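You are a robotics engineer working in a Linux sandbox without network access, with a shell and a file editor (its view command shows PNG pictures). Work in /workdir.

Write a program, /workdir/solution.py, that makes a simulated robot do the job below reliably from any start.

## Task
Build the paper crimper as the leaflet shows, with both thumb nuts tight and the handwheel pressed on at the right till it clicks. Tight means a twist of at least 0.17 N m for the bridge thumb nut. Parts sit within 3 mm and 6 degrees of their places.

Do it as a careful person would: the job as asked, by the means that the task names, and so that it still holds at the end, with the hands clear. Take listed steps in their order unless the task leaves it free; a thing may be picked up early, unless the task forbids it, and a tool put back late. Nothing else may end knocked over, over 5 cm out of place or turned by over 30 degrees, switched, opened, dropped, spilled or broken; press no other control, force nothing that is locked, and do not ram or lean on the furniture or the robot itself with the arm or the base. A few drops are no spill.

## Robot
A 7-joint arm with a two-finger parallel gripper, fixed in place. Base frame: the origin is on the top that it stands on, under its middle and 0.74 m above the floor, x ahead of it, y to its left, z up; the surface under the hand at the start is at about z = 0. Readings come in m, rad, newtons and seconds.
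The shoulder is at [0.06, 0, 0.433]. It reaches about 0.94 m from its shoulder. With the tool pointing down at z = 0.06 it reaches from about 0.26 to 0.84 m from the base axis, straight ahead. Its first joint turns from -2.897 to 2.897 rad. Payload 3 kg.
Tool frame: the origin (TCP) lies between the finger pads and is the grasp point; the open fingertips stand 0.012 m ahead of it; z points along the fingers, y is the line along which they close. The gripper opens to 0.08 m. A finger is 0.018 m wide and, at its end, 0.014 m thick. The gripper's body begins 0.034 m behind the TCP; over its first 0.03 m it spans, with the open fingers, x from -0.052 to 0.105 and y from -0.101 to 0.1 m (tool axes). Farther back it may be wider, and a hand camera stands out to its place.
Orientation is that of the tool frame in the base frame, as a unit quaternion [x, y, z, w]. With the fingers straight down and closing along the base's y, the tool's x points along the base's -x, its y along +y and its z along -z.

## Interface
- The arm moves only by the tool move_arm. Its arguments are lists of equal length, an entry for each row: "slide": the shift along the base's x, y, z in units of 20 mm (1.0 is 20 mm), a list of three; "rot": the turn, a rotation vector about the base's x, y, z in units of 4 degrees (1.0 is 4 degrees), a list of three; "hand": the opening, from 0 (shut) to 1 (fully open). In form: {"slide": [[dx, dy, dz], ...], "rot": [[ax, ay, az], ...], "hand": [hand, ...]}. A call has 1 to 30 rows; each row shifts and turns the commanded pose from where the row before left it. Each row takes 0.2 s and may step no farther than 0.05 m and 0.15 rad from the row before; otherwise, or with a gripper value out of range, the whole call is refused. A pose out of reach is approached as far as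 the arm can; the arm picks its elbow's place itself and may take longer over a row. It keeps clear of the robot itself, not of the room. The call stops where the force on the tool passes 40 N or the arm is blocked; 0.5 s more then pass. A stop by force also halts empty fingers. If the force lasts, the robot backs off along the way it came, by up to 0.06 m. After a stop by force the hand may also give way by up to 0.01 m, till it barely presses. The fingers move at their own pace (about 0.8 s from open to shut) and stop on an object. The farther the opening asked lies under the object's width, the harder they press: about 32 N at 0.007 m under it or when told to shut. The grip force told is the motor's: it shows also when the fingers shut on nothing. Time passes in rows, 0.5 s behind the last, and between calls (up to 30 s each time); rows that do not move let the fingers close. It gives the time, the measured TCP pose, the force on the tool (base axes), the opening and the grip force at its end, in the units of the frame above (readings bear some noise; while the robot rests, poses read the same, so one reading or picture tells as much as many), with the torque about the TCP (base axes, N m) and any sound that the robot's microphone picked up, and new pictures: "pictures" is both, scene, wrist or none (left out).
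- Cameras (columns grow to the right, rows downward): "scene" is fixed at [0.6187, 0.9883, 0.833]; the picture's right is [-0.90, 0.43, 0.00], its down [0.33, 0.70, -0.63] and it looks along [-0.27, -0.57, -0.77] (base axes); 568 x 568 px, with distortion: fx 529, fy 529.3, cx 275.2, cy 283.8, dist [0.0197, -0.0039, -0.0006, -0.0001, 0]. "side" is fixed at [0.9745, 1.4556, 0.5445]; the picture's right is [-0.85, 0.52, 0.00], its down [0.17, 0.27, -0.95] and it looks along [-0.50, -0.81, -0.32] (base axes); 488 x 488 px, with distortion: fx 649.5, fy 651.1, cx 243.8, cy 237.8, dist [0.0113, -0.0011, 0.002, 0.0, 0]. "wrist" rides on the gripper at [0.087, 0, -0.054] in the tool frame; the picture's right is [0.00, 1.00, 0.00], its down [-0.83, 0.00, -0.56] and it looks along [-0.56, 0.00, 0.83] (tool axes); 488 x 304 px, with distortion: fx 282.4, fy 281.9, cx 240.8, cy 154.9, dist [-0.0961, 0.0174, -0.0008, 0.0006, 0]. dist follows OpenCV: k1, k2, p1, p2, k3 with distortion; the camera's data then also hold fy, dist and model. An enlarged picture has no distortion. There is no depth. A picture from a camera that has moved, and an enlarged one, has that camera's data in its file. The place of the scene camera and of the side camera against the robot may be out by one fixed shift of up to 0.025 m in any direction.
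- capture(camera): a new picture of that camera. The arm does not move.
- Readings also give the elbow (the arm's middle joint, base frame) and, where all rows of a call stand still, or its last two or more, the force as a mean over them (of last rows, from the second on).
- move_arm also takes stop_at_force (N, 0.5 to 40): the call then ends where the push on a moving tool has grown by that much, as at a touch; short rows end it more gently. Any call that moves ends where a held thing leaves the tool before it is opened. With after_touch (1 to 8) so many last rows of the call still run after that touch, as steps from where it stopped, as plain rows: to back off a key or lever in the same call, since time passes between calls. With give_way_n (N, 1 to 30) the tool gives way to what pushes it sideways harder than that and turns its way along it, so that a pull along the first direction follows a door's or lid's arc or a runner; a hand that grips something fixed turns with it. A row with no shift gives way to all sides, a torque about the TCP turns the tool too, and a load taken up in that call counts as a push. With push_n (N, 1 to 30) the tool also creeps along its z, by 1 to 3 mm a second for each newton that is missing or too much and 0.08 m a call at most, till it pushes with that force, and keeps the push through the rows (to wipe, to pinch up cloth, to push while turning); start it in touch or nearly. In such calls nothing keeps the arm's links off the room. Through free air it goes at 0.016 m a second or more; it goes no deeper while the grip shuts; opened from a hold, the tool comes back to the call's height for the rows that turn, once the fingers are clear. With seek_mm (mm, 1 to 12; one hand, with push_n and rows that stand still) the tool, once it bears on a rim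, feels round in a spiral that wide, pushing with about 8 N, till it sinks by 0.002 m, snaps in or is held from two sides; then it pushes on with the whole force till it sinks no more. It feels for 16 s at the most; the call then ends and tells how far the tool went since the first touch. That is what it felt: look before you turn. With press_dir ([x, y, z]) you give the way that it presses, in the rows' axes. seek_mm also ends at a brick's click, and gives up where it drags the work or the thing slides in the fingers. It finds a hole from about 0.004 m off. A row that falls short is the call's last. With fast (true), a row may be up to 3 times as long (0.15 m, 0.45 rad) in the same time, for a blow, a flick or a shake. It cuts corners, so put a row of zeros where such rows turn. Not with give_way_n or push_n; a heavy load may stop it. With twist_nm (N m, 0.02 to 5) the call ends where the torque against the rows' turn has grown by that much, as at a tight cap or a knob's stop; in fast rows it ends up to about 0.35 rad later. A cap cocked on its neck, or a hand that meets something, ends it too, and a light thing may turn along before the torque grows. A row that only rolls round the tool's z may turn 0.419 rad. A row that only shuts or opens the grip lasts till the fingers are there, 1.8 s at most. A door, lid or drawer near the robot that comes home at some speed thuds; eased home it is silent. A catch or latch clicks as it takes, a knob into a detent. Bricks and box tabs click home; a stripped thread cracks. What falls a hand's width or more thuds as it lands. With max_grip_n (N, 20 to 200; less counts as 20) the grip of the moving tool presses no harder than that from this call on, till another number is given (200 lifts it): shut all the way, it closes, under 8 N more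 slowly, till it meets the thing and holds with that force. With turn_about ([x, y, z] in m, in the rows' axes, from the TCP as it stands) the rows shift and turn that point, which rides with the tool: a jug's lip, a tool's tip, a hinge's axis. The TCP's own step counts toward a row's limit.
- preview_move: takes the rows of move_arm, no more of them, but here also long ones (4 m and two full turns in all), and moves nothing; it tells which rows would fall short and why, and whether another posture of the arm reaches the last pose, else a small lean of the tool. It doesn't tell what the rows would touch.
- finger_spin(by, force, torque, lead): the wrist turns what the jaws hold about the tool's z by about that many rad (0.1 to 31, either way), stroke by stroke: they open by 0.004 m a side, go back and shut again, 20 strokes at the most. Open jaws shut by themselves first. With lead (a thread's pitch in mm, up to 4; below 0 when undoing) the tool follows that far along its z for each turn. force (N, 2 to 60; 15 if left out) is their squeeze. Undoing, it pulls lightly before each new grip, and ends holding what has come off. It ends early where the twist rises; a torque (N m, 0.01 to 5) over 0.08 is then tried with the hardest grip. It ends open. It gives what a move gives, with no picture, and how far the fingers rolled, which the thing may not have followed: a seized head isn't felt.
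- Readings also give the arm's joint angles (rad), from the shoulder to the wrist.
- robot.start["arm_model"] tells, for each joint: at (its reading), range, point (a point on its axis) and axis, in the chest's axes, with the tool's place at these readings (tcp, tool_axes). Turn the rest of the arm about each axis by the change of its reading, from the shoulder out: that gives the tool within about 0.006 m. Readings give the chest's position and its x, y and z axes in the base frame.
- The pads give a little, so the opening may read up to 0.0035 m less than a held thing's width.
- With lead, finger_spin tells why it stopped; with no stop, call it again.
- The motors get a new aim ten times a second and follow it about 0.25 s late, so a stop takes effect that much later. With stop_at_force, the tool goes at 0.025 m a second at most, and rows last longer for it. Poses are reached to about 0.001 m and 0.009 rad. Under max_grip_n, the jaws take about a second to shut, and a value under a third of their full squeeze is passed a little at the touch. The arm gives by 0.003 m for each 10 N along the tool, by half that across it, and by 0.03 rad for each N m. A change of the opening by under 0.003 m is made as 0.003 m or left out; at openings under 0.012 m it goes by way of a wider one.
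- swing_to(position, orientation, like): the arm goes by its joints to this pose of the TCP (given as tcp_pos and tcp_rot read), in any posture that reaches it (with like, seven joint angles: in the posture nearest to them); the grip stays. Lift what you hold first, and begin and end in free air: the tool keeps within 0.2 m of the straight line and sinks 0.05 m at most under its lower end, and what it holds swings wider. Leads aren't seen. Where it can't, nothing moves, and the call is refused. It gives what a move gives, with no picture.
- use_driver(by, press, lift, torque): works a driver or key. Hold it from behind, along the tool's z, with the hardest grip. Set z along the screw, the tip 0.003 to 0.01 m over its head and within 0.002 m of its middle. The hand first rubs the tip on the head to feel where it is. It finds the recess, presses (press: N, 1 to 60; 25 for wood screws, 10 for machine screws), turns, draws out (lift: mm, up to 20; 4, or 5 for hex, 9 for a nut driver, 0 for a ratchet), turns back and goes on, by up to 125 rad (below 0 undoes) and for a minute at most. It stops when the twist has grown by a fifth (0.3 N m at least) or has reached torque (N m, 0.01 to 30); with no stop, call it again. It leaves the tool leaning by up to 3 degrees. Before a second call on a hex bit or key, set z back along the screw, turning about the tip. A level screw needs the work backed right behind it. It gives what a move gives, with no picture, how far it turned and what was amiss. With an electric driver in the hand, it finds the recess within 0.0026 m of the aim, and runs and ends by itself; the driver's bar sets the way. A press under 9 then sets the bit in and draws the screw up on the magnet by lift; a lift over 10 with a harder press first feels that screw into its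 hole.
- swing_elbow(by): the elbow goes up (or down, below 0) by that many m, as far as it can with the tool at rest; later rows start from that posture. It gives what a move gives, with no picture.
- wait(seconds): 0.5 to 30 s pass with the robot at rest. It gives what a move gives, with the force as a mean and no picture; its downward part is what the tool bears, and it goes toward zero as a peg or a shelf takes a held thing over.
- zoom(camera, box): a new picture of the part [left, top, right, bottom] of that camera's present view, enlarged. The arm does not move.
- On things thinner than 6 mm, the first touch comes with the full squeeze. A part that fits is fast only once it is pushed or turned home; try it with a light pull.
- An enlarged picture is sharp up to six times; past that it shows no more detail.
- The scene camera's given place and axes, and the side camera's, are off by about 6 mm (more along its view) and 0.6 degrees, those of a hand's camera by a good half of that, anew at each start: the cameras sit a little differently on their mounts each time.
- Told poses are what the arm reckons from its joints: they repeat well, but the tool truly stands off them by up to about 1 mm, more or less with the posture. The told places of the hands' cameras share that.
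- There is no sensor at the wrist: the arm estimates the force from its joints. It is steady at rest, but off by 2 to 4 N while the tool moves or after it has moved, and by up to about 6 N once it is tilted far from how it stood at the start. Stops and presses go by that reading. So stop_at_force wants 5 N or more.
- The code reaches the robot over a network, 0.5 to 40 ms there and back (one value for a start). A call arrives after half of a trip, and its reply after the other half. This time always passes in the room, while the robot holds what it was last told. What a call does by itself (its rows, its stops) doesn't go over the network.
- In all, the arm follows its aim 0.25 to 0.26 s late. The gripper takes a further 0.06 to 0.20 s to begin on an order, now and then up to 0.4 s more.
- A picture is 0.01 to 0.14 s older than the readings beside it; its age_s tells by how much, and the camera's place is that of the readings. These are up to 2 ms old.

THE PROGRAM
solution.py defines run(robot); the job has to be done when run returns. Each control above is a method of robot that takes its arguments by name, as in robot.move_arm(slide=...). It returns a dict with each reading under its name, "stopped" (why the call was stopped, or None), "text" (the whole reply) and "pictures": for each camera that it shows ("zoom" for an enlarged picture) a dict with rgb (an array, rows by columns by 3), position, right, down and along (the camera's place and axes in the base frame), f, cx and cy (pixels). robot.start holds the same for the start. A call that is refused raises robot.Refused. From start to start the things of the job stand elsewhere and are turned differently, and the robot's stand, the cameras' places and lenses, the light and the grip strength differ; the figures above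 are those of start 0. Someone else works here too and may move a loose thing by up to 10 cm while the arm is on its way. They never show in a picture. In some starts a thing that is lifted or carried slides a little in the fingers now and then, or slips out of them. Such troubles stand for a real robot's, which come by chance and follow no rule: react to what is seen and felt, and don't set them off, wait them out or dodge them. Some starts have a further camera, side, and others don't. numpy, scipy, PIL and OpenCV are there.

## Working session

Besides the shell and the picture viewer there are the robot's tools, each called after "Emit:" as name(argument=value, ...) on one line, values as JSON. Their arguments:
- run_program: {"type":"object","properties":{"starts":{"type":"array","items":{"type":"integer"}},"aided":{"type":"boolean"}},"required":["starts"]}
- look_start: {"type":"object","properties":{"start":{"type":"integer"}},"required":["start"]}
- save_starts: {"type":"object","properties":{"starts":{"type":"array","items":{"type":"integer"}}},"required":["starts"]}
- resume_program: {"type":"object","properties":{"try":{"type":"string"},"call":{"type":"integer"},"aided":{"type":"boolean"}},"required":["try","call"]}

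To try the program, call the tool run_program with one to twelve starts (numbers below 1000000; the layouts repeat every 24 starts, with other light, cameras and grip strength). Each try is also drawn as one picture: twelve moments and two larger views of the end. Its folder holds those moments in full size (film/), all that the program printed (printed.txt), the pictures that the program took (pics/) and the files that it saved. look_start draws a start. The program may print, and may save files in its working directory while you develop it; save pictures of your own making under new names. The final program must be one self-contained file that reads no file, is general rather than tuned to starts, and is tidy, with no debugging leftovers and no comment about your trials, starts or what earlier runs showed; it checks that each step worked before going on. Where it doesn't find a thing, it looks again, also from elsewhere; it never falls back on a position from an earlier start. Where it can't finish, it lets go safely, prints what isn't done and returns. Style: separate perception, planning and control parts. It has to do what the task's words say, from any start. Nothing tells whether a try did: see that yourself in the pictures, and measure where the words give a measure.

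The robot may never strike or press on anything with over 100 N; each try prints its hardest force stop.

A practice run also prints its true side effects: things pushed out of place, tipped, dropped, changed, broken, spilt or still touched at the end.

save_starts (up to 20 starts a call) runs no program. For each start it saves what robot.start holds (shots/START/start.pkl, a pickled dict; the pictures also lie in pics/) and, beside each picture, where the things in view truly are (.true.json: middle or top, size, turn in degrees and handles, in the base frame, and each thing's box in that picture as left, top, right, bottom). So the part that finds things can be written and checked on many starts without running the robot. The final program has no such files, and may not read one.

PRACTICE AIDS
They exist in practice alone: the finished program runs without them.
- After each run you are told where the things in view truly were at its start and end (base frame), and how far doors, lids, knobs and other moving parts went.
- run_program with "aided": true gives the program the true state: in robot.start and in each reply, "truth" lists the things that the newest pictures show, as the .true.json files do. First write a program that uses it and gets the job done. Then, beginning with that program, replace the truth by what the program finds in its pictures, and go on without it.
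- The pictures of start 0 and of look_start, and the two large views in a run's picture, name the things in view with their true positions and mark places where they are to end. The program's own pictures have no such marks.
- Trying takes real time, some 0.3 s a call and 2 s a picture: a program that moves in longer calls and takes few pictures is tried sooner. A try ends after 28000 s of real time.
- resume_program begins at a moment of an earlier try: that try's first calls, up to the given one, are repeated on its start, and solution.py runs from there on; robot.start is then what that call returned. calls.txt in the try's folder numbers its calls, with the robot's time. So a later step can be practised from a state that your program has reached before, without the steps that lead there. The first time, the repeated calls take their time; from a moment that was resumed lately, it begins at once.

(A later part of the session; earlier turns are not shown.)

```bash
cd /workdir; cat src/h_scout.py src/g_control.py
```

```text
# ================================================================================================
# Looking: perception that moves the arm
# ================================================================================================

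SURE = 0.5                # the quality or support from which a close fit is believed


class Scout:
    """Brings the cameras to bear, and keeps what is known of the bench up to date."""

    def __init__(self, robot, pilot):
        self.pilot, self.arm, self.world, self.planner = pilot, pilot.arm, pilot.world, pilot.planner
        self.eyes = Eyes(robot, self.arm.tool)

    def blockers(self, apart_from=None):
        tool, held = self.arm.tool, self.pilot.held
        blockers = self.world.blockers(apart_from)
        blockers += [(FINGER_BODY, tool @ finger) for finger in finger_poses(self.arm.opening)]
        if held not in (None, apart_from):
            blockers.append((held.kind.shape, tool @ held.pose))
        return blockers

    def close_up(self, points, margin):
        return self.eyes.close_up(self.arm.tool, points, margin)

    def park(self):
        """Takes the arm out of the scene camera's way, and clear of the work."""
        eye = self.eyes.lenses["scene"]["position"]
        self.pilot.travel(*self.planner.parking(self.arm.joints, np.array(eye)))

    def viewpoints(self, thing, distance):
        return self.planner.viewpoints(self.arm.joints, self.pilot.boxes(), self.eyes.mount, thing, distance)

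    def circle(self, thing, distance, count):
        """Shows a thing to the wrist camera from up to count sides, with a pause at each."""
        visited = []
        for tool in self.viewpoints(thing, distance)[:50]:
            fresh = len(visited) < count and all(apart(tool, other)[1] > 50 for other in visited)
            if fresh and self.pilot.try_travel(tool):
                visited.append(tool)
                yield tool

    # -- The cameras and the frame -----------------------------------------------------------------

    def prepare(self):
        """Finds the bench, the frame and the parts, and learns how the cameras really sit."""
        world = self.world
        if world.mat is not None:
            self.park()
        first = self.eyes.whole("scene")
        world.read_bench(first)
        self.spot_frame(first, 0.03)
        first_seen = world.frame.pose
        if not any(world.read_frame(self.eyes.whole("wrist"), spots_around(world.frame.middle, 0.13, FRAME), 3 * MM)
                   for _ in self.circle(world.frame, 0.32, 3)):
            raise Setback("the frame isn't found")
        self.calibrate_wrist()
        self.park()
        whole, sharp = self.calibrate_scene(first_seen)
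        world.read_bench(whole)
        world.read_all_parts(sharp)
        world.read_bare_places(sharp)

    def spot_frame(self, view, doubt):
        if not self.world.read_frame(view, spots_on(self.world.mat, 0.12, search_step(FRAME)), doubt):
            raise Setback("the frame isn't seen")

    def confirm_frame(self):
        """Asks the scene camera whether the frame has been moved, and if so where to."""
        known = self.world.frame
        self.park()
        self.spot_frame(self.eyes.whole("scene"), 3 * MM)
        distance, angle = apart(known.pose, self.world.frame.pose)
        if distance < 6 * MM and angle < 4:
            self.world.frame = known

    def measure_frame(self):
        """Looks where the frame stands exactly, and tells whether that could be made out."""
        frame = self.world.frame
        view = self.close_up(frame.corners, 0)
        prior = stiffness((3, 3, 0.4), (0.15, 0.15, 1.5))
        found = refit_frame(view, frame.kind, frame.pose, prior, self.blockers(frame), 3 * MM + frame.doubt)
        seen = found.support > 0.45 and found.seen > 0.15
        if seen:
            frame.pose, frame.doubt = found.pose, 0.0
        return seen

    def calibrate_wrist(self):
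        """Learns how the wrist camera really sits, from looks at the frame from several sides."""
        frame = self.world.frame
        choices = self.viewpoints(frame, 0.23)[:45]
        chosen = choices[:1]
        while 0 < len(chosen) < 6:
            chosen.append(max(choices, key=lambda tool: min(apart(tool, other)[1] for other in chosen)))
        rolls = self.planner.kinematics.solve(np.array(chosen))[0][:, 6]
        order = np.argsort(rolls * np.sign(rolls.mean() - self.arm.joints[6]))
        shots = [(self.close_up(frame.corners, 0.01), self.blockers(frame))
                 for index in order if self.pilot.try_travel(chosen[index])]
        correction, frame.pose = calibrate_on_frame(shots, frame.pose)
        self.eyes.corrections["wrist"] = self.eyes.corrections["wrist"] @ correction
        frame.doubt = 0.0

    def scene_views(self):
        """The scene camera's picture, as it comes and sharpened over the mat."""
        whole = self.eyes.whole("scene")
        spots = np.insert(spots_on(self.world.mat, 0.06, 0.02), 2, 0.02, axis=1)
        return whole, self.eyes.mosaic("scene", whole, spots)

    def calibrate_scene(self, first_seen):
        """Learns how the scene camera really sits, from the frame and the mat. Gives its views."""
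        whole, sharp = self.scene_views()
        free = stiffness((50, 50, 50), (2, 2, 2))
        frame, mat = catch_frame(sharp, first_seen, []), find_mat(whole)
        if frame.quality < 0.4 or mat is None:
            raise Setback("the frame isn't where it was")
        sightings = [(sharp, 0, frame), (whole, 1, fit([whole], MAT, mat, free, slack=0.02))]
        things = [(self.world.frame.pose, stiffness((0.5, 0.5, 0.5), (0.1, 0.1, 0.3))),
                  (mat, stiffness((100, 100, 0.3), (0.05, 0.05, 5)))]
        correction, _ = calibrate(sightings, things, stiffness((20, 20, 20), (0.7, 0.7, 0.7)), (1e-4, 1e-4))
        self.eyes.corrections["scene"] = self.eyes.corrections["scene"] @ correction
        sharp.camera = whole.camera = whole.camera @ correction
        return whole, sharp

    # -- The parts -------------------------------------------------------------------------------

    def survey(self):
        self.park()
        sharp = self.scene_views()[1]
        self.world.read_all_parts(sharp)
        self.world.read_bare_places(sharp)

    def look_further(self, kind):
        """Looks for parts of a kind in ever more thorough ways, with a pause after each."""
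        world, lost_at = self.world, self.world.stray
        if lost_at is None:
            yield
            lost_at = world.frame.middle if world.stray is None else world.stray
        self.survey()
        yield
        world.ruled_out.clear()
        places = carry(world.mat, grid(spread(0.44, 0.22), spread(0.18, 0.18), [0]))
        places = [world.frame.pose[:3, 3], *places]
        for place in sorted(places, key=lambda place: np.linalg.norm((place - lost_at)[:2])):
            on_frame = np.linalg.norm((place - world.frame.middle)[:2]) < 0.03
            target = world.frame if on_frame else Thing(kind, pose(place + 0.02 * UP))
            for _ in self.circle(target, 0.3, 3 if on_frame else 1):
                view = self.eyes.whole("wrist")
                world.read_parts(view, kind, spots_around(place, 0.2, kind))
                if on_frame:
                    world.read_parts(view, kind, spots_around(place, 0.1, kind), MAT_TOP + FRAME_FLOOR)
                yield

    def locate(self, kind):
        """Finds a part of this kind. Gives it, and a close view of it."""
        for _ in self.look_further(kind):
            for thing in self.world.leads(kind):
                view = self.inspect(thing)
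                if view is not None:
                    return thing, view
        raise Setback(f"no {kind.name} is found")

    def inspect(self, thing):
        """Looks closely at a loose part. Gives the view, or None if the part isn't there."""
        kind, floors = thing.kind, self.world.floors(thing)
        for _ in self.circle(thing, max(0.17, 2.8 * kind.shape.radius), 2):
            view, blockers = self.close_up(thing.corners, 0.03), self.blockers(thing)
            fits = search(view, kind, spots_around(thing.middle, 0.022, kind), blockers)
            guesses = [thing.pose] + [found.pose for found in fits
                                      if max(kind.mismatch(found.pose, thing.pose) / np.array([3 * MM, 8])) > 1]
            found = max((refit_loose([view], kind, guess, floors, blockers) for guess in guesses),
                        key=lambda found: found.quality + 0.08 * (kind.tilt(found.pose) < 25))
            if found.quality > SURE:
                thing.pose, thing.doubt = found.pose, 0.0
                return view
        self.world.rule_out(thing)
        return None

    def review(self, thing, view):
        """Looks at an inspected part once more from where the hand is, and refines its pose."""
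        kind, blockers = thing.kind, self.blockers(thing)
        second = self.close_up(thing.corners, 0.012)
        found = refit_loose([view, second], kind, thing.pose, self.world.floors(thing), blockers)
        if agreement([second], kind, found.pose, blockers)[0] < 0.4:
            raise Setback(f"the {kind.name} isn't where it was")
        thing.pose = found.pose

    def measure_held(self):
        """Looks how the part sits in the jaws. Tells whether what shows of it could be made out."""
        held, tool = self.pilot.held, self.arm.tool
        view, blockers = self.close_up(carry(tool, held.corners), 8 * MM), self.blockers(held)
        if agreement([view], held.kind, tool @ held.pose, blockers)[3] < 0.35:
            return True
        found = refit_held(view, held.kind, tool, held.pose, blockers)
        if found.quality > 0.35:
            held.pose = inverse(tool) @ found.pose
        return found.quality > 0.35

    def seat_gap(self, step):
        """Looks how far a step's part is from its seat: inf unless it is as good as set in.

        A part that sticks farther up counts as a loose one from then on."""
        world = self.world
        part = Thing(step.kind, world.frame.pose @ step.seat)
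        allowed = (2.5 + step.short * (step.kind is NUT)) * MM
        stuck = []
        for _ in itertools.chain([None], self.circle(part, 0.17, 3)):
            view = self.close_up(part.corners, 0.015)
            found = refit_seated(view, step, world.frame.pose, self.blockers())
            if found.quality > SURE and found.seen > 0.25:
                distance, angle = step.kind.mismatch(found.pose, part.pose)
                if distance < allowed and angle < 5:
                    return distance
                stuck.append(Thing(step.kind, found.pose, 2.0))
        world.loose += [thing for thing in stuck[-1:] if not any(map(thing.overlaps, world.loose))]
        return np.inf


# ================================================================================================
# Control: the arm
# ================================================================================================

class Arm:
    """Moves the arm and keeps its latest readings."""

    def __init__(self, robot):
        self.robot = robot
        self.asked = FULL_OPENING
        self.heard = ""           # the sounds since they were last forgotten
        self.read(robot.start)

    def read(self, reply):
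        self.tool = pose(reply["tcp_pos"], Rotation.from_quat(reply["tcp_rot"]).as_rotvec())
        self.joints = np.array(reply["joint angles"])
        self.opening, self.squeeze = reply["gripper_width"], reply["grasp_force"]
        self.force = np.array(reply["ft_force"])
        self.stopped = reply["stopped"]
        self.heard += str(reply.get("heard") or "")

    def rows(self, steps):
        return {"slide": (steps[:, :3] / 0.02).tolist(),
                "rot": (steps[:, 3:] / np.radians(4)).tolist(),
                "hand": [self.asked / FULL_OPENING] * len(steps)}

    def steps_through(self, poses):
        poses = np.array([self.tool, *poses])
        return difference(poses[:-1], poses[1:])

    def move(self, steps, **options):
        """Makes these steps, a row for each. Tells whether nothing stopped it."""
        try:
            self.read(self.robot.move_arm(**self.rows(steps), pictures="none", **options))
        except self.robot.Refused as refusal:
            raise Setback(f"a move was refused: {refusal}") from refusal
        return not self.stopped

    def can_reach(self, *poses):
        return "fall short" not in self.robot.preview_move(**self.rows(self.steps_through(poses)))["text"]

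    def swing(self, tool, joints):
        """Goes by the joints to this pose and posture. Tells whether the robot agreed to."""
        orientation = Rotation.from_matrix(tool[:3, :3]).as_quat()
        try:
            self.read(self.robot.swing_to(position=tool[:3, 3].tolist(), like=joints.tolist(),
                                          orientation=orientation.tolist()))
        except self.robot.Refused:
            return False
        return True

    def follow(self, poses, **options):
        """Goes through these poses, a row for each. Tells whether nothing stopped it."""
        while poses:
            count = int(np.ceil(len(poses) / np.ceil(len(poses) / 27)))
            rows = (between(self.tool, poses[0], 0.049, 0.149) + poses[1:count])[:30]
            if not self.move(self.steps_through(rows), **options):
                return False
            poses = poses[count:]
        return True

    def glide(self, *stations, step=0.012, **options):
        """Goes straight through these poses."""
        legs = zip((self.tool, *stations), stations)
        return self.follow([tool for leg in legs for tool in between(*leg, step, 0.06)], **options)

    def settle(self, goal):
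        """Takes out what is left between the tool and a pose that it has come to."""
        distance, angle = apart(self.tool, goal)
        there = distance < 0.25 * MM and angle < 0.3
        return there or self.follow(between(self.tool, goal, 0.01, 0.05) + [goal])

    def roll(self, angle, pace, **options):
        """Turns the tool about its own z, by pace (rad) in a row."""
        count = int(np.ceil(abs(angle) / pace))
        step = np.concatenate([np.zeros(3), self.tool[:3, 2] * angle / max(count, 1)])
        return not count or self.move(np.tile(step, (count, 1)), **options)

    def push(self, shift, **options):
        """Shifts the aim in small steps, whether or not the tool can follow."""
        count = int(np.linalg.norm(shift) / (1.5 * MM)) + 1
        return self.move(np.tile([*shift / count, 0, 0, 0], (count, 1)), **options)

    def seek(self, direction):
        """Feels round for an opening with what the tool holds, and lets it sink in gently."""
        self.move(np.zeros((3, 6)), push_n=10, seek_mm=4, press_dir=direction.tolist())

    def grip(self, opening):
        self.asked = min(opening, FULL_OPENING)
        for _ in range(3):
            before = self.opening
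            self.move(np.zeros((2, 6)))
            there = abs(self.opening - self.asked) < 1.5 * MM or not opening and self.squeeze > 20
            if there or abs(self.opening - before) < 0.5 * MM:
                break


class Pilot:
    """Takes the hand, and what it holds, along the planner's routes."""

    def __init__(self, arm, world, planner):
        self.arm, self.world, self.planner = arm, world, planner
        self.held = None          # the thing in the jaws, with its pose in the tool frame
        self.width = None         # how wide that thing is between the jaws

    def boxes(self):
        hand = hand_boxes(max(self.arm.opening, self.arm.asked))
        return hand if self.held is None else hand + self.held.kind.boxes.placed(self.held.pose)

    def check(self, arrived=True):
        """After a move: is the held part still there, and was the way free?"""
        if self.held is not None and self.arm.opening < self.width - 6 * MM:
            name, self.held = self.held.kind.name, None
            self.world.stray = self.arm.tool[:3, 3]
            raise Setback(f"the {name} has left the jaws")
        if not arrived:
            self.world.stray = self.arm.tool[:3, 3]
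            self.planner.least_height = min(max(self.planner.least_height, self.arm.tool[2, 3]) + 0.06, 0.35)
            raise Setback("the arm has met something")

    def try_travel(self, goal):
        """Goes to this pose if there is a clear way, and tells whether there was."""
        route = self.planner.route(self.arm.joints, goal, self.boxes())
        if route is None:
            return False
        self.check(self.arm.follow(route.rise))
        for tool, joints in route.swings:
            before = self.arm.tool, self.arm.joints
            if not self.arm.swing(tool, joints):
                return False
            arrived = not self.arm.stopped
            if not arrived:
                self.arm.swing(*before)
            self.check(arrived)
        self.check(self.arm.follow(route.fall + route.fall[-1:]))
        return apart(self.arm.tool, goal)[0] < 5 * MM

    def travel(self, *goals):
        """Goes to the first of these poses that it can get to."""
        if not any(map(self.try_travel, goals[:10])):
            self.arm.glide(shifted(self.arm.tool, UP * 0.03), stop_at_force=15)
            raise Setback("there is no clear way")

    def retreat(self):
        """Draws the empty hand back along its fingers."""
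        self.check(self.arm.glide(self.arm.tool @ pose((0, 0, -0.04))))
```

```bash
cd /workdir; cat src/f_planning.py
```

```text
# ================================================================================================
# Planning: reach, clearance, grips and routes
# ================================================================================================

STAND_OFF = 0.06          # from here the hand takes its last look at a part, and closes in
LIFT = 0.025
ARM_ROOM = 0.08           # from the middle of the forearm to anything else
STROKE = 4.2              # rad by which the wrist turns a nut between two grips


class Kinematics:
    """The arm's joints, from the model that the robot tells."""

    def __init__(self, start):
        model, chest = start["arm_model"], pose(start["chest position"])
        self.readings = np.array(model["at"])
        self.points, self.axes = carry(chest, np.array(model["point"])), unit(np.array(model["axis"]))
        self.tool = chest @ from_axes(model["tcp"], *model["tool_axes"])
        self.low, self.high = (np.array(model["range"]) + (0.07, -0.07)).T
        self.low[3] = 0.51                        # the elbow stays bent,
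        self.low[2], self.high[2] = -0.8, 0.8     # and nearly over the line from shoulder to hand

    def forward(self, joints):
        """For each row of joint angles: the tool's pose, and the places and axes of the joints."""
        link = np.tile(np.eye(4), (len(joints), 1, 1))
        points, axes = [], []
        for angles, point, axis in zip((joints - self.readings).T, self.points, self.axes):
            points.append(link[:, :3, :3] @ point + link[:, :3, 3])
            axes.append(link[:, :3, :3] @ axis)
            link[:, :3, :3] = link[:, :3, :3] @ Rotation.from_rotvec(np.outer(angles, axis)).as_matrix()
            link[:, :3, 3] = points[-1] - link[:, :3, :3] @ point
        return link @ self.tool, np.stack(points, 1), np.stack(axes, 1)

    def skeleton(self, joints):
        """For each posture, points that run along the inside of the elbow and the forearm."""
        _, points, axes = self.forward(joints)
        elbow, wrist = points[:, 3], points[:, 5]
        behind = [start + axis * ((elbow - start) * axis).sum(1, keepdims=True)
                  for start, axis in ((points[:, 1], axes[:, 2]), (wrist, axes[:, 4]))]
        beside = [elbow + side * 0.05 * axes[:, 3] for side in SIDES]
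        return np.stack([behind[0], *beside, *np.linspace(behind[1], wrist, 5)], axis=1)

    def outward(self, places):
        """The level vector from the first joint's axis to each place."""
        return (places - self.points[0]) * (1, 1, 0)

    def solve(self, tools, seeds=None, rounds=32):
        """Joint angles for the tool poses, and how much each strains the arm: inf out of reach."""
        joints = np.zeros((len(tools), 7)) + ([0, 0.5, 0, 1.9, 0, 0.8, 0] if seeds is None else seeds)
        if seeds is None:
            joints[:, 0] = np.radians(heading(self.outward(tools[:, :3, 3]).T))
            roll = joints[:, 0] - np.radians(heading(tools[:, :3, 1].T) - 90)
            lowest = (self.low[6] + self.high[6]) / 2 - np.pi
            joints[:, 6] = (roll - lowest) % (2 * np.pi) + lowest
        joints = np.clip(joints, self.low, self.high)
        scale = np.repeat([1, 0.3], 3)
        for remaining in range(rounds, 0, -1):
            reached, points, axes = self.forward(joints)
            errors = difference(reached, tools) * scale
            rates = np.concatenate([np.cross(axes, reached[:, None, :3, 3] - points), axes], 2) * scale
            relief = -0.2 * joints * (0, 0, 1, 0, 1, 0, 0) * (remaining > 10)
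            steps = damped_steps(rates, errors, relief)
            free = ~((joints <= self.low) & (steps < 0) | (joints >= self.high) & (steps > 0))
            steps = damped_steps(rates * free[..., None], errors, relief * free)
            steps /= np.maximum(np.abs(steps).max(1, keepdims=True) / 0.4, 1)
            joints = np.clip(joints + steps, self.low, self.high)
        slack = np.minimum(joints - self.low, self.high - joints)
        strain = 1.5 * (ramp(slack, 0.4, 0) ** 2).sum(1) + 0.5 * (joints[:, [2, 4]] ** 2).sum(1)
        return joints, np.where(np.linalg.norm(errors, axis=1) < 0.5 * MM, strain, np.inf)


def damped_steps(rates, errors, relief):
    """The joint steps nearest to relief that undo the errors."""
    errors = errors - np.einsum("nji,nj->ni", rates, relief)
    normal = np.swapaxes(rates, 1, 2) @ rates + 1e-4 * np.eye(6)
    return (rates @ np.linalg.solve(normal, errors[..., None]))[..., 0] + relief


@dataclass
class Grips:
    """Ways to hold a thing: tool poses in its own frame. A family shares one orientation."""
    tools: np.ndarray
    widths: np.ndarray
    costs: np.ndarray
    families: np.ndarray

    def __getitem__(self, chosen):
        return Grips(self.tools[chosen], self.widths[chosen], self.costs[chosen], self.families[chosen])

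    def __len__(self):
        return len(self.costs)

    @staticmethod
    def only(in_hand, width):
        return Grips(inverse(in_hand)[None], np.array([width]), np.zeros(1), np.zeros(1, int))

    def best_of_families(self, costs):
        order = np.argsort(costs)
        order = order[np.isfinite(costs[order])]
        return order[np.sort(np.unique(self.families[order], return_index=True)[1])]


@cache
def grips_of(kind):
    """All grips that put enough of the pads on a kind's faces."""
    waist = np.array(kind.waist) * MM
    offsets = grid(spread(20 * MM, 5 * MM), [0], np.arange(0, -28 * MM, -MM))
    steps = spread(0.05, MM)
    parts = []
    for axis, width in kind.widths.items():
        closing = np.eye(3)[axis]
        face = grid(steps, steps) @ [np.cross(closing, UP), UP]
        girth = np.zeros(3) if kind.spindle is None else np.cross(kind.spindle, closing)
        face = waist + face[np.abs(face @ girth) < 1e-6]
        face = face[kind.shape.within(face + closing * (width / 2 - 0.6) * MM).any(1)]
        for side, pitch in itertools.product(SIDES, range(0, 360, 10)):
            base = from_axes(waist, np.cross(UP, side * closing), side * closing, -UP) @ turned(AXIS_Y, pitch)
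            touching = True
            for rim in (face + 4 * MM * girth, face - 4 * MM * girth):
                x, _, z = np.moveaxis(carry(inverse(base), rim) - offsets[:, None], 2, 0)
                touching = touching & (np.abs(x) < PAD_HALF) & (z > -8 * MM) & (z < FINGERTIP - MM / 2)
            tools = np.array([base @ pose(offset) for offset in offsets])
            parts.append((tools, np.full(len(tools), width * MM), touching.sum(1), np.full(len(tools), len(parts))))
    tools, widths, contacts, families = map(np.concatenate, zip(*parts))
    shares = contacts / np.array([contacts[widths == width].max() for width in widths[::len(offsets)]]).repeat(len(offsets))
    offsets = np.tile(offsets, (len(parts), 1))
    costs = 1.5 * (1 - shares + np.abs(offsets[:, 0]) / min(kind.shape.radius, 0.04)) - 15 * offsets[:, 2]
    grips = Grips(tools, widths, costs, families)[shares > 0.25]
    return grips[PALM_BOXES.gap(grips.tools, kind.boxes, 3 * MM) > 2 * MM]


def spins(kind, placing, span):
    """The poses of a round thing that differ by a turn about its axis alone."""
    if kind.spindle is None:
        return [placing]
    return [placing @ turned(kind.spindle, angle) for angle in range(0, span, 15)]


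@cache
def landings(kind, tipping):
    """Poses in which a kind may be let go on the mat, each with the pose in which it settles.

    Without tipping it is let go upright; with it, also in other rests and tilted out of them."""
    rests = [twin for up in kind.rests[:None if tipping else 1]
             for twin in kind.alike(lying(kind, up, 0, MAT_TOP))]
    if tipping and kind.spindle is not None:
        rests += [rest @ turned(kind.spindle, 180) for rest in rests]
    pairs = [(rest, rest) for rest in rests]
    centre = kind.shape.filling.mean(0)
    for rest, axis, degrees in itertools.product(rests * tipping, kind.widths, (-40, -20, -10, 10, 20, 40)):
        turn = rest[:3, axis] * np.radians(degrees)
        ups = [about_middle(kind, rest, share * turn)[2, :3] for share in np.linspace(0, 1.25, 6)]
        if abs(turn[2]) < 0.01 and (np.diff([kind.depth(up) + centre @ up for up in ups]) > 0).all():
            release = about_middle(kind, rest, turn)
            release[2, 3] = MAT_TOP + kind.depth(release[2, :3])
            pairs.append((release, rest))
    return pairs


@dataclass
class Pick:
    tool: np.ndarray
    width: float
    in_hand: np.ndarray       # the thing in the tool frame
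    cost: float

    @property
    def stand_off(self):
        return self.tool @ pose((0, 0, -STAND_OFF))

    @property
    def lifted(self):
        return shifted(self.tool, UP * LIFT)


@dataclass
class Route:
    rise: list                # tool poses, straight up
    swings: list              # tool poses and their postures, to go to by the joints
    fall: list                # tool poses, straight down


class Planner:
    def __init__(self, start, world):
        self.kinematics, self.world = Kinematics(start), world
        self.least_height = 0.1       # for crossing the bench; raised once the arm has met something
        self.failures = []            # tool poses at which a pick has failed

    # -- Routes ----------------------------------------------------------------------------------

    def clearance(self, tools, boxes, obstacles, enough):
        """The gap between what the arm carries and the obstacles or the mat, for each pose."""
        return np.minimum(boxes.gap(tools, obstacles, enough), boxes.lowest(tools) - MAT_TOP)

    def elbow_room(self, postures, obstacles):
        return obstacles.distances(self.kinematics.skeleton(postures)).min()

    def ladder(self, tool, joints):
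        """Poses and postures that rise from these, away from the near or far end of the reach."""
        rises = np.arange(15) * 0.03
        outward = self.kinematics.outward(tool[:3, 3])
        radius = np.linalg.norm(outward)
        shifts = np.clip(np.clip(radius, 0.33, 0.68) - radius, -0.4 * rises, 0.8 * rises)
        rungs = np.array([shifted(tool, rise * UP + shift * unit(outward)) for rise, shift in zip(rises, shifts)])
        postures, strain = self.kinematics.solve(rungs, joints, 10)
        count = 1 + np.isfinite(strain[1:]).cumprod().sum()
        return rungs[:count], postures[:count]

    def swings(self, start, end):
        """Postures that divide a straight line of the joints so that no part of it bulges much."""
        for count in range(1, 6):
            postures = np.linspace(start, end, 8 * count + 1)
            places = self.kinematics.forward(postures)[0][:, :3, 3]
            pieces = [places[first:first + 9] for first in range(0, 8 * count, 8)]
            if all(np.linalg.norm(piece - np.linspace(piece[0], piece[-1], 9), axis=1).max() < 0.12
                   and piece[:, 2].min() > piece[[0, -1], 2].min() - 0.03 for piece in pieces):
                break
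        return postures[8::8]

    def route(self, joints, goal, boxes):
        """The lowest clear way from this posture to a tool pose, or None."""
        goal_joints, strain = self.kinematics.solve(goal[None])
        obstacles = self.world.obstacles()
        if not np.isfinite(strain[0]) or self.elbow_room(goal_joints, obstacles) < ARM_ROOM:
            return None
        start = self.kinematics.forward(joints[None])[0][0]
        ladders = self.ladder(start, joints), self.ladder(goal, goal_joints[0])
        at_ends = self.clearance(np.array([start, goal]), boxes, obstacles, 0.03) - 2 * MM
        elbow_room = self.elbow_room(np.array([joints, goal_joints[0]]), obstacles) - 0.01
        lowest = max(min(start[2, 3], goal[2, 3]) - 0.01, self.least_height)
        for room, height in itertools.product((0.025, 0.005), np.arange(lowest, 0.5, 0.03)):
            (rise, up), (fall, down) = ([part[:np.searchsorted(ladder[0][:, 2, 3], height) + 1] for part in ladder]
                                        for ladder in ladders)
            across = np.linspace(up[-1], down[-1], int(np.abs(up[-1] - down[-1]).max() / 0.04) + 2)
            postures = np.vstack([across, up, (up[1:] + up[:-1]) / 2, down, (down[1:] + down[:-1]) / 2])
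            tools = self.kinematics.forward(postures)[0]
            from_ends = np.linalg.norm(tools[:, None, :3, 3] - [start[:3, 3], goal[:3, 3]], axis=2)
            needed = np.minimum((at_ends + 6 * room * from_ends).min(1), room)
            needed[:len(across)] = np.maximum(needed[:len(across)], 0.012)
            if ((self.clearance(tools, boxes, obstacles, 0.03) >= needed).all()
                    and self.elbow_room(postures, obstacles) > min(elbow_room, ARM_ROOM + room)):
                swings = self.swings(up[-1], down[-1])
                ends = [*self.kinematics.forward(swings)[0][:-1], fall[-1]]
                return Route(list(rise[1:]), list(zip(ends, swings)), list(fall[-2::-1]))
        return None

    def parking(self, joints, eye):
        """Tool poses in which the arm hides little of the mat from a fixed camera, the best first."""
        tools = np.array([turned(UP, bearing) @ pose((radius, 0, height)) @ POINTING_DOWN
                          for bearing in range(-120, 121, 15) for radius in (0.42, 0.55) for height in (0.36, 0.48)])
        postures, strain = self.kinematics.solve(tools)
        hands = (tools[:, None] @ PALM_BOXES.poses)[..., :3, 3]
        bulk = np.concatenate([self.kinematics.skeleton(postures), hands, tools[:, None, :3, 3]], axis=1)
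        rays = unit(np.insert(spots_on(self.world.mat, 0.08, 0.04), 2, 0, axis=1) - eye)
        misses = np.linalg.norm(np.cross((bulk - eye)[:, :, None], rays), axis=-1).min(1)
        costs = strain + 20 * (misses < 0.11).mean(1) + 0.3 * np.abs(postures - joints)[:, :4].max(1)
        roomy = hand_boxes(FULL_OPENING).gap(tools, self.world.obstacles(), 0.1) > 0.06
        return [tools[index] for index in np.argsort(costs) if roomy[index]]

    def viewpoints(self, joints, boxes, mount, thing, distance, pitches=(20, 0, 35)):
        """Tool poses from which the wrist camera sees a thing, the handiest first."""
        tools, costs = [], []
        for yaw, pitch, stretch in itertools.product(range(0, 360, 20), pitches, (1, 1.3, 1.7)):
            tool = turned(UP, yaw) @ POINTING_DOWN @ turned(AXIS_Y, pitch)
            aim = carry(tool @ mount, UP * distance * stretch)
            tools.append(shifted(tool, thing.middle - aim))
            costs.append(0.3 * pitches.index(pitch) + 1.5 * (stretch - 1))
        tools = np.array(tools)
        postures, strain = self.kinematics.solve(tools)
        gaps = self.clearance(tools, boxes, self.world.obstacles(), 0.04)
        costs += strain + 0.3 * np.abs(postures - joints).max(1) + np.where(gaps < 0.025, np.inf, 0)
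        filling, blockers = carry(thing.pose, thing.kind.shape.filling), self.world.blockers(thing)
        for index in np.flatnonzero(np.isfinite(costs)):
            costs[index] += 5 * (1 - unhidden(filling, (tools[index] @ mount)[:3, 3], blockers).mean())
        return [tools[index] for index in np.argsort(costs) if np.isfinite(costs[index])]

    # -- Grips -----------------------------------------------------------------------------------

    def handling(self, placings, grips, obstacles, least, roomy):
        """What it costs to hold a thing at each placing with each grip: inf where it can't be."""
        tools = np.array(placings)[:, None] @ grips.tools
        lean, roll = 1 + tools[..., 2, 2], tools[..., 2, 1] ** 2
        costs = np.where((lean < 0.6) & (roll < 0.52), 3 * lean + 5 * roll, np.inf)
        mat = MAT.boxes.grown(np.array([3, 3, 0]) * MM).placed(self.world.mat)
        for width in np.unique(grips.widths):
            hand = hand_boxes(width + PLAY)
            rows, columns = np.nonzero(np.isfinite(costs) & (grips.widths == width))
            held = tools[rows, columns]
            above = np.minimum(hand.lowest(held), hand.gap(held, mat, 4 * MM))
            gaps = np.full(len(held), -1.0)
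            gaps[above > 1.5 * MM] = hand.gap(held[above > 1.5 * MM], obstacles, roomy)
            costs[rows, columns] += np.where(gaps < least, np.inf, ramp(gaps, roomy, least)
                                             + 0.3 * ramp(above, 3.5 * MM, 1.5 * MM))
        rows, columns = np.nonzero(np.isfinite(costs))
        if len(rows):
            _, leaders, members = np.unique(grips.families[columns] * len(tools) + rows,
                                            return_index=True, return_inverse=True)
            seeds = self.kinematics.solve(tools[rows, columns][leaders])[0]
            costs[rows, columns] += self.kinematics.solve(tools[rows, columns], seeds[members], 7)[1]
        return costs

    def passable(self, stations, boxes, obstacles, least):
        """Whether the tool can go straight from each of these poses to the next."""
        tools = np.array([stations[0]] + [tool for start, end in zip(stations, stations[1:])
                                          for tool in between(start, end, 0.01)])
        first, strain = self.kinematics.solve(tools[:1])
        if not np.isfinite(strain[0]) or boxes.gap(tools, obstacles, 0.01).min() < least:
            return False
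        postures, strain = self.kinematics.solve(tools, first[0])
        return np.isfinite(strain).all() and self.elbow_room(postures, obstacles) > ARM_ROOM

    def picks(self, thing, grips, onward):
        """Picks of a thing, the best first; onward gives what each grip costs after the pick."""
        placings = spins(thing.kind, straightened(thing.kind, thing.pose), 180)
        obstacles = self.world.obstacles(thing)
        costs = self.handling(placings, grips, obstacles, 1.5 * MM, 8 * MM) + grips.costs
        usable = np.isfinite(costs).any(0)
        if not usable.any():
            return
        grips, costs = grips[usable], costs[:, usable]
        costs = costs + onward(grips)
        tools = np.array(placings)[:, None] @ grips.tools
        for failure in self.failures:
            costs += 3 * (np.abs((tools - failure) * (1, 1, 1, 15)).max((2, 3)) < 0.45)
        options = [(costs[row, column], row, column) for row in range(len(placings))
                   for column in grips.best_of_families(costs[row])]
        for cost, row, column in sorted(options)[:25]:
            pick = Pick(placings[row] @ grips.tools[column], grips.widths[column],
                        inverse(grips.tools[column]), cost)
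            if self.passable([pick.stand_off, pick.tool, pick.lifted], hand_boxes(pick.width + PLAY),
                             obstacles, 0):
                yield pick

    def seat_costs(self, step, grips, least):
        """The ways in which a part can sit in its seat, and what each grip costs for each."""
        kind = step.kind
        seats = [spun for seat in kind.alike(step.seat) for spun in spins(kind, seat, 360)]
        placings = [self.world.frame.pose @ step.stations(seat)[-1] for seat in seats]
        costs = self.handling(placings, grips, self.world.obstacles(), least, 4 * MM)
        costs[:, np.abs(grips.tools[:, next(iter(kind.widths)), 1]) < 0.7] = np.inf
        if kind is NUT:           # it is turned about the tool's own axis
            nuts = inverse(grips.tools)
            costs[:, (np.abs(nuts[:, 2, 2]) < 0.996) | (np.abs(nuts[:, 0, 3]) > 4 * MM)] = np.inf
        if kind is WHEEL:         # with the camera over the bridge, the shaft is hidden from it
            costs += 1.5 * (grips.tools[:, 0, 0] < 0)
        return seats, costs

    def seating(self, step, in_hand, width, joints=None, least=-0.4 * MM):
        """The best way for a held part to sit in its seat, or None if the grip allows none."""
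        seats, costs = self.seat_costs(step, Grips.only(in_hand, width), least)
        frame, costs = self.world.frame.pose, costs[:, 0]
        if joints is not None:
            postures = self.kinematics.solve(frame @ np.array(seats) @ inverse(in_hand))[0]
            wound_up = (self.kinematics.low[6] + self.kinematics.high[6] - STROKE) / 2
            costs += (3 * np.abs(postures[:, 6] - wound_up) if step.kind is NUT
                      else 0.3 * np.abs(postures - joints).max(1))
        for index in np.argsort(costs)[:min(np.isfinite(costs).sum(), 4)]:
            way = [frame @ station @ inverse(in_hand) for station in step.stations(seats[index])]
            if self.passable(way, hand_boxes(width), self.world.obstacles(), least):
                return seats[index]
        return None

    def direct_picks(self, thing, step):
        """Picks with which the part goes straight into its seat."""
        def onward(grips):
            with self.world.without([thing]):
                return self.seat_costs(step, grips, 0.6 * MM)[1].min(0)

        for pick in self.picks(thing, grips_of(thing.kind), onward):
            with self.world.without([thing]):
                seat = self.seating(step, pick.in_hand, pick.width, least=0.5 * MM)
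            if seat is not None:
                yield pick

    # -- Putting a part down, to grip it anew ------------------------------------------------------

    def resting_places(self, kind, near, apart_from):
        """A few bare places on the mat, well within reach."""
        places = np.column_stack([self.world.bare[:, :2], np.full(len(self.world.bare), 0.02)])
        obstacles = self.world.obstacles(apart_from)
        radii = np.linalg.norm(self.kinematics.outward(places), axis=1)
        tall = Boxes(obstacles.poses, obstacles.halves + (0, 0, 0.04))
        costs = (3 * ramp(self.world.bare[:, 2], kind.shape.radius + 0.025, kind.shape.radius - 0.015)
                 + 3 * ramp(tall.distances(places).min(1), kind.shape.radius + 0.06, kind.shape.radius)
                 + 20 * np.maximum(np.abs(radii - 0.48) - 0.13, 0) + np.linalg.norm(places - near, axis=1))
        chosen = []
        for place in places[np.argsort(costs)]:
            if len(chosen) < 3 and all(np.linalg.norm(place - other) > 0.08 for other in chosen):
                chosen.append(place)
        return [place * (1, 1, 0) for place in chosen]

    def rest_costs(self, thing, grips, tipping):
        """Landings of a part on the mat (see landings), and what each grip costs for each."""
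        kind, pairs, extras = thing.kind, [], []
        places = self.resting_places(kind, thing.middle, thing)[:2 if tipping else 3]
        for rank, place in enumerate(places):
            for yaw, (release, rest) in itertools.product(range(0, 360, 45 if tipping else 30),
                                                          landings(kind, tipping)):
                pairs.append(pose(place) @ turned(UP, yaw) @ np.array([release, rest]))
                extras.append(0.4 * rank + kind.tilt(rest) / 20 + apart(release, rest)[1] / 20)
        if not pairs:
            raise Setback("no bare place is seen on the mat")
        pairs, obstacles = np.array(pairs), self.world.obstacles(thing)
        extras += np.where(kind.boxes.gap(pairs[:, 0], obstacles, 0.01) < 8 * MM, np.inf, 0)
        return pairs, self.handling(pairs[:, 0], grips, obstacles, 4 * MM, 0.02) + extras[:, None]

    def restings(self, thing, in_hand, width, tipping):
        """The best few landings of a held part."""
        pairs, costs = self.rest_costs(thing, Grips.only(in_hand, width), tipping)
        return pairs[np.argsort(costs[:, 0])[:min(np.isfinite(costs).sum(), 8)]]

    def resting(self, thing, in_hand, width, tipping):
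        """A landing after which a held part is more upright or can be gripped for its seat."""
        kind = thing.kind
        for release, rest in self.restings(thing, in_hand, width, tipping):
            with self.world.without([thing]):
                if (kind.tilt(rest) < kind.tilt(thing.pose) - 25
                        or any(self.direct_picks(Thing(kind, rest), self.world.steps_left(kind)[0]))):
                    return release, rest
        return None

    def staging_picks(self, thing):
        """Picks with which the part can be put down in a better place, or a better way up."""
        def onward(grips):
            costs = np.full(len(grips), np.inf)
            firsts = grips.best_of_families(grips.costs)
            costs[firsts] = self.rest_costs(thing, grips[firsts], tipping)[1].min(0)
            return costs

        for tipping in (False, True):
            for pick in itertools.islice(self.picks(thing, grips_of(thing.kind), onward), 6):
                if self.resting(thing, pick.in_hand, pick.width, tipping) is not None:
                    yield pick

    def hindrance(self, thing, step):
        """The loose neighbour that has to go before a thing can be gripped, or None."""
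        near = self.world.neighbours(thing, 0.2)
        for gone in [[other] for other in near] + [near] * (len(near) > 1):
            with self.world.without(gone):
                if any(self.direct_picks(thing, step)) or any(self.staging_picks(thing)):
                    return gone[0]
        return None
```

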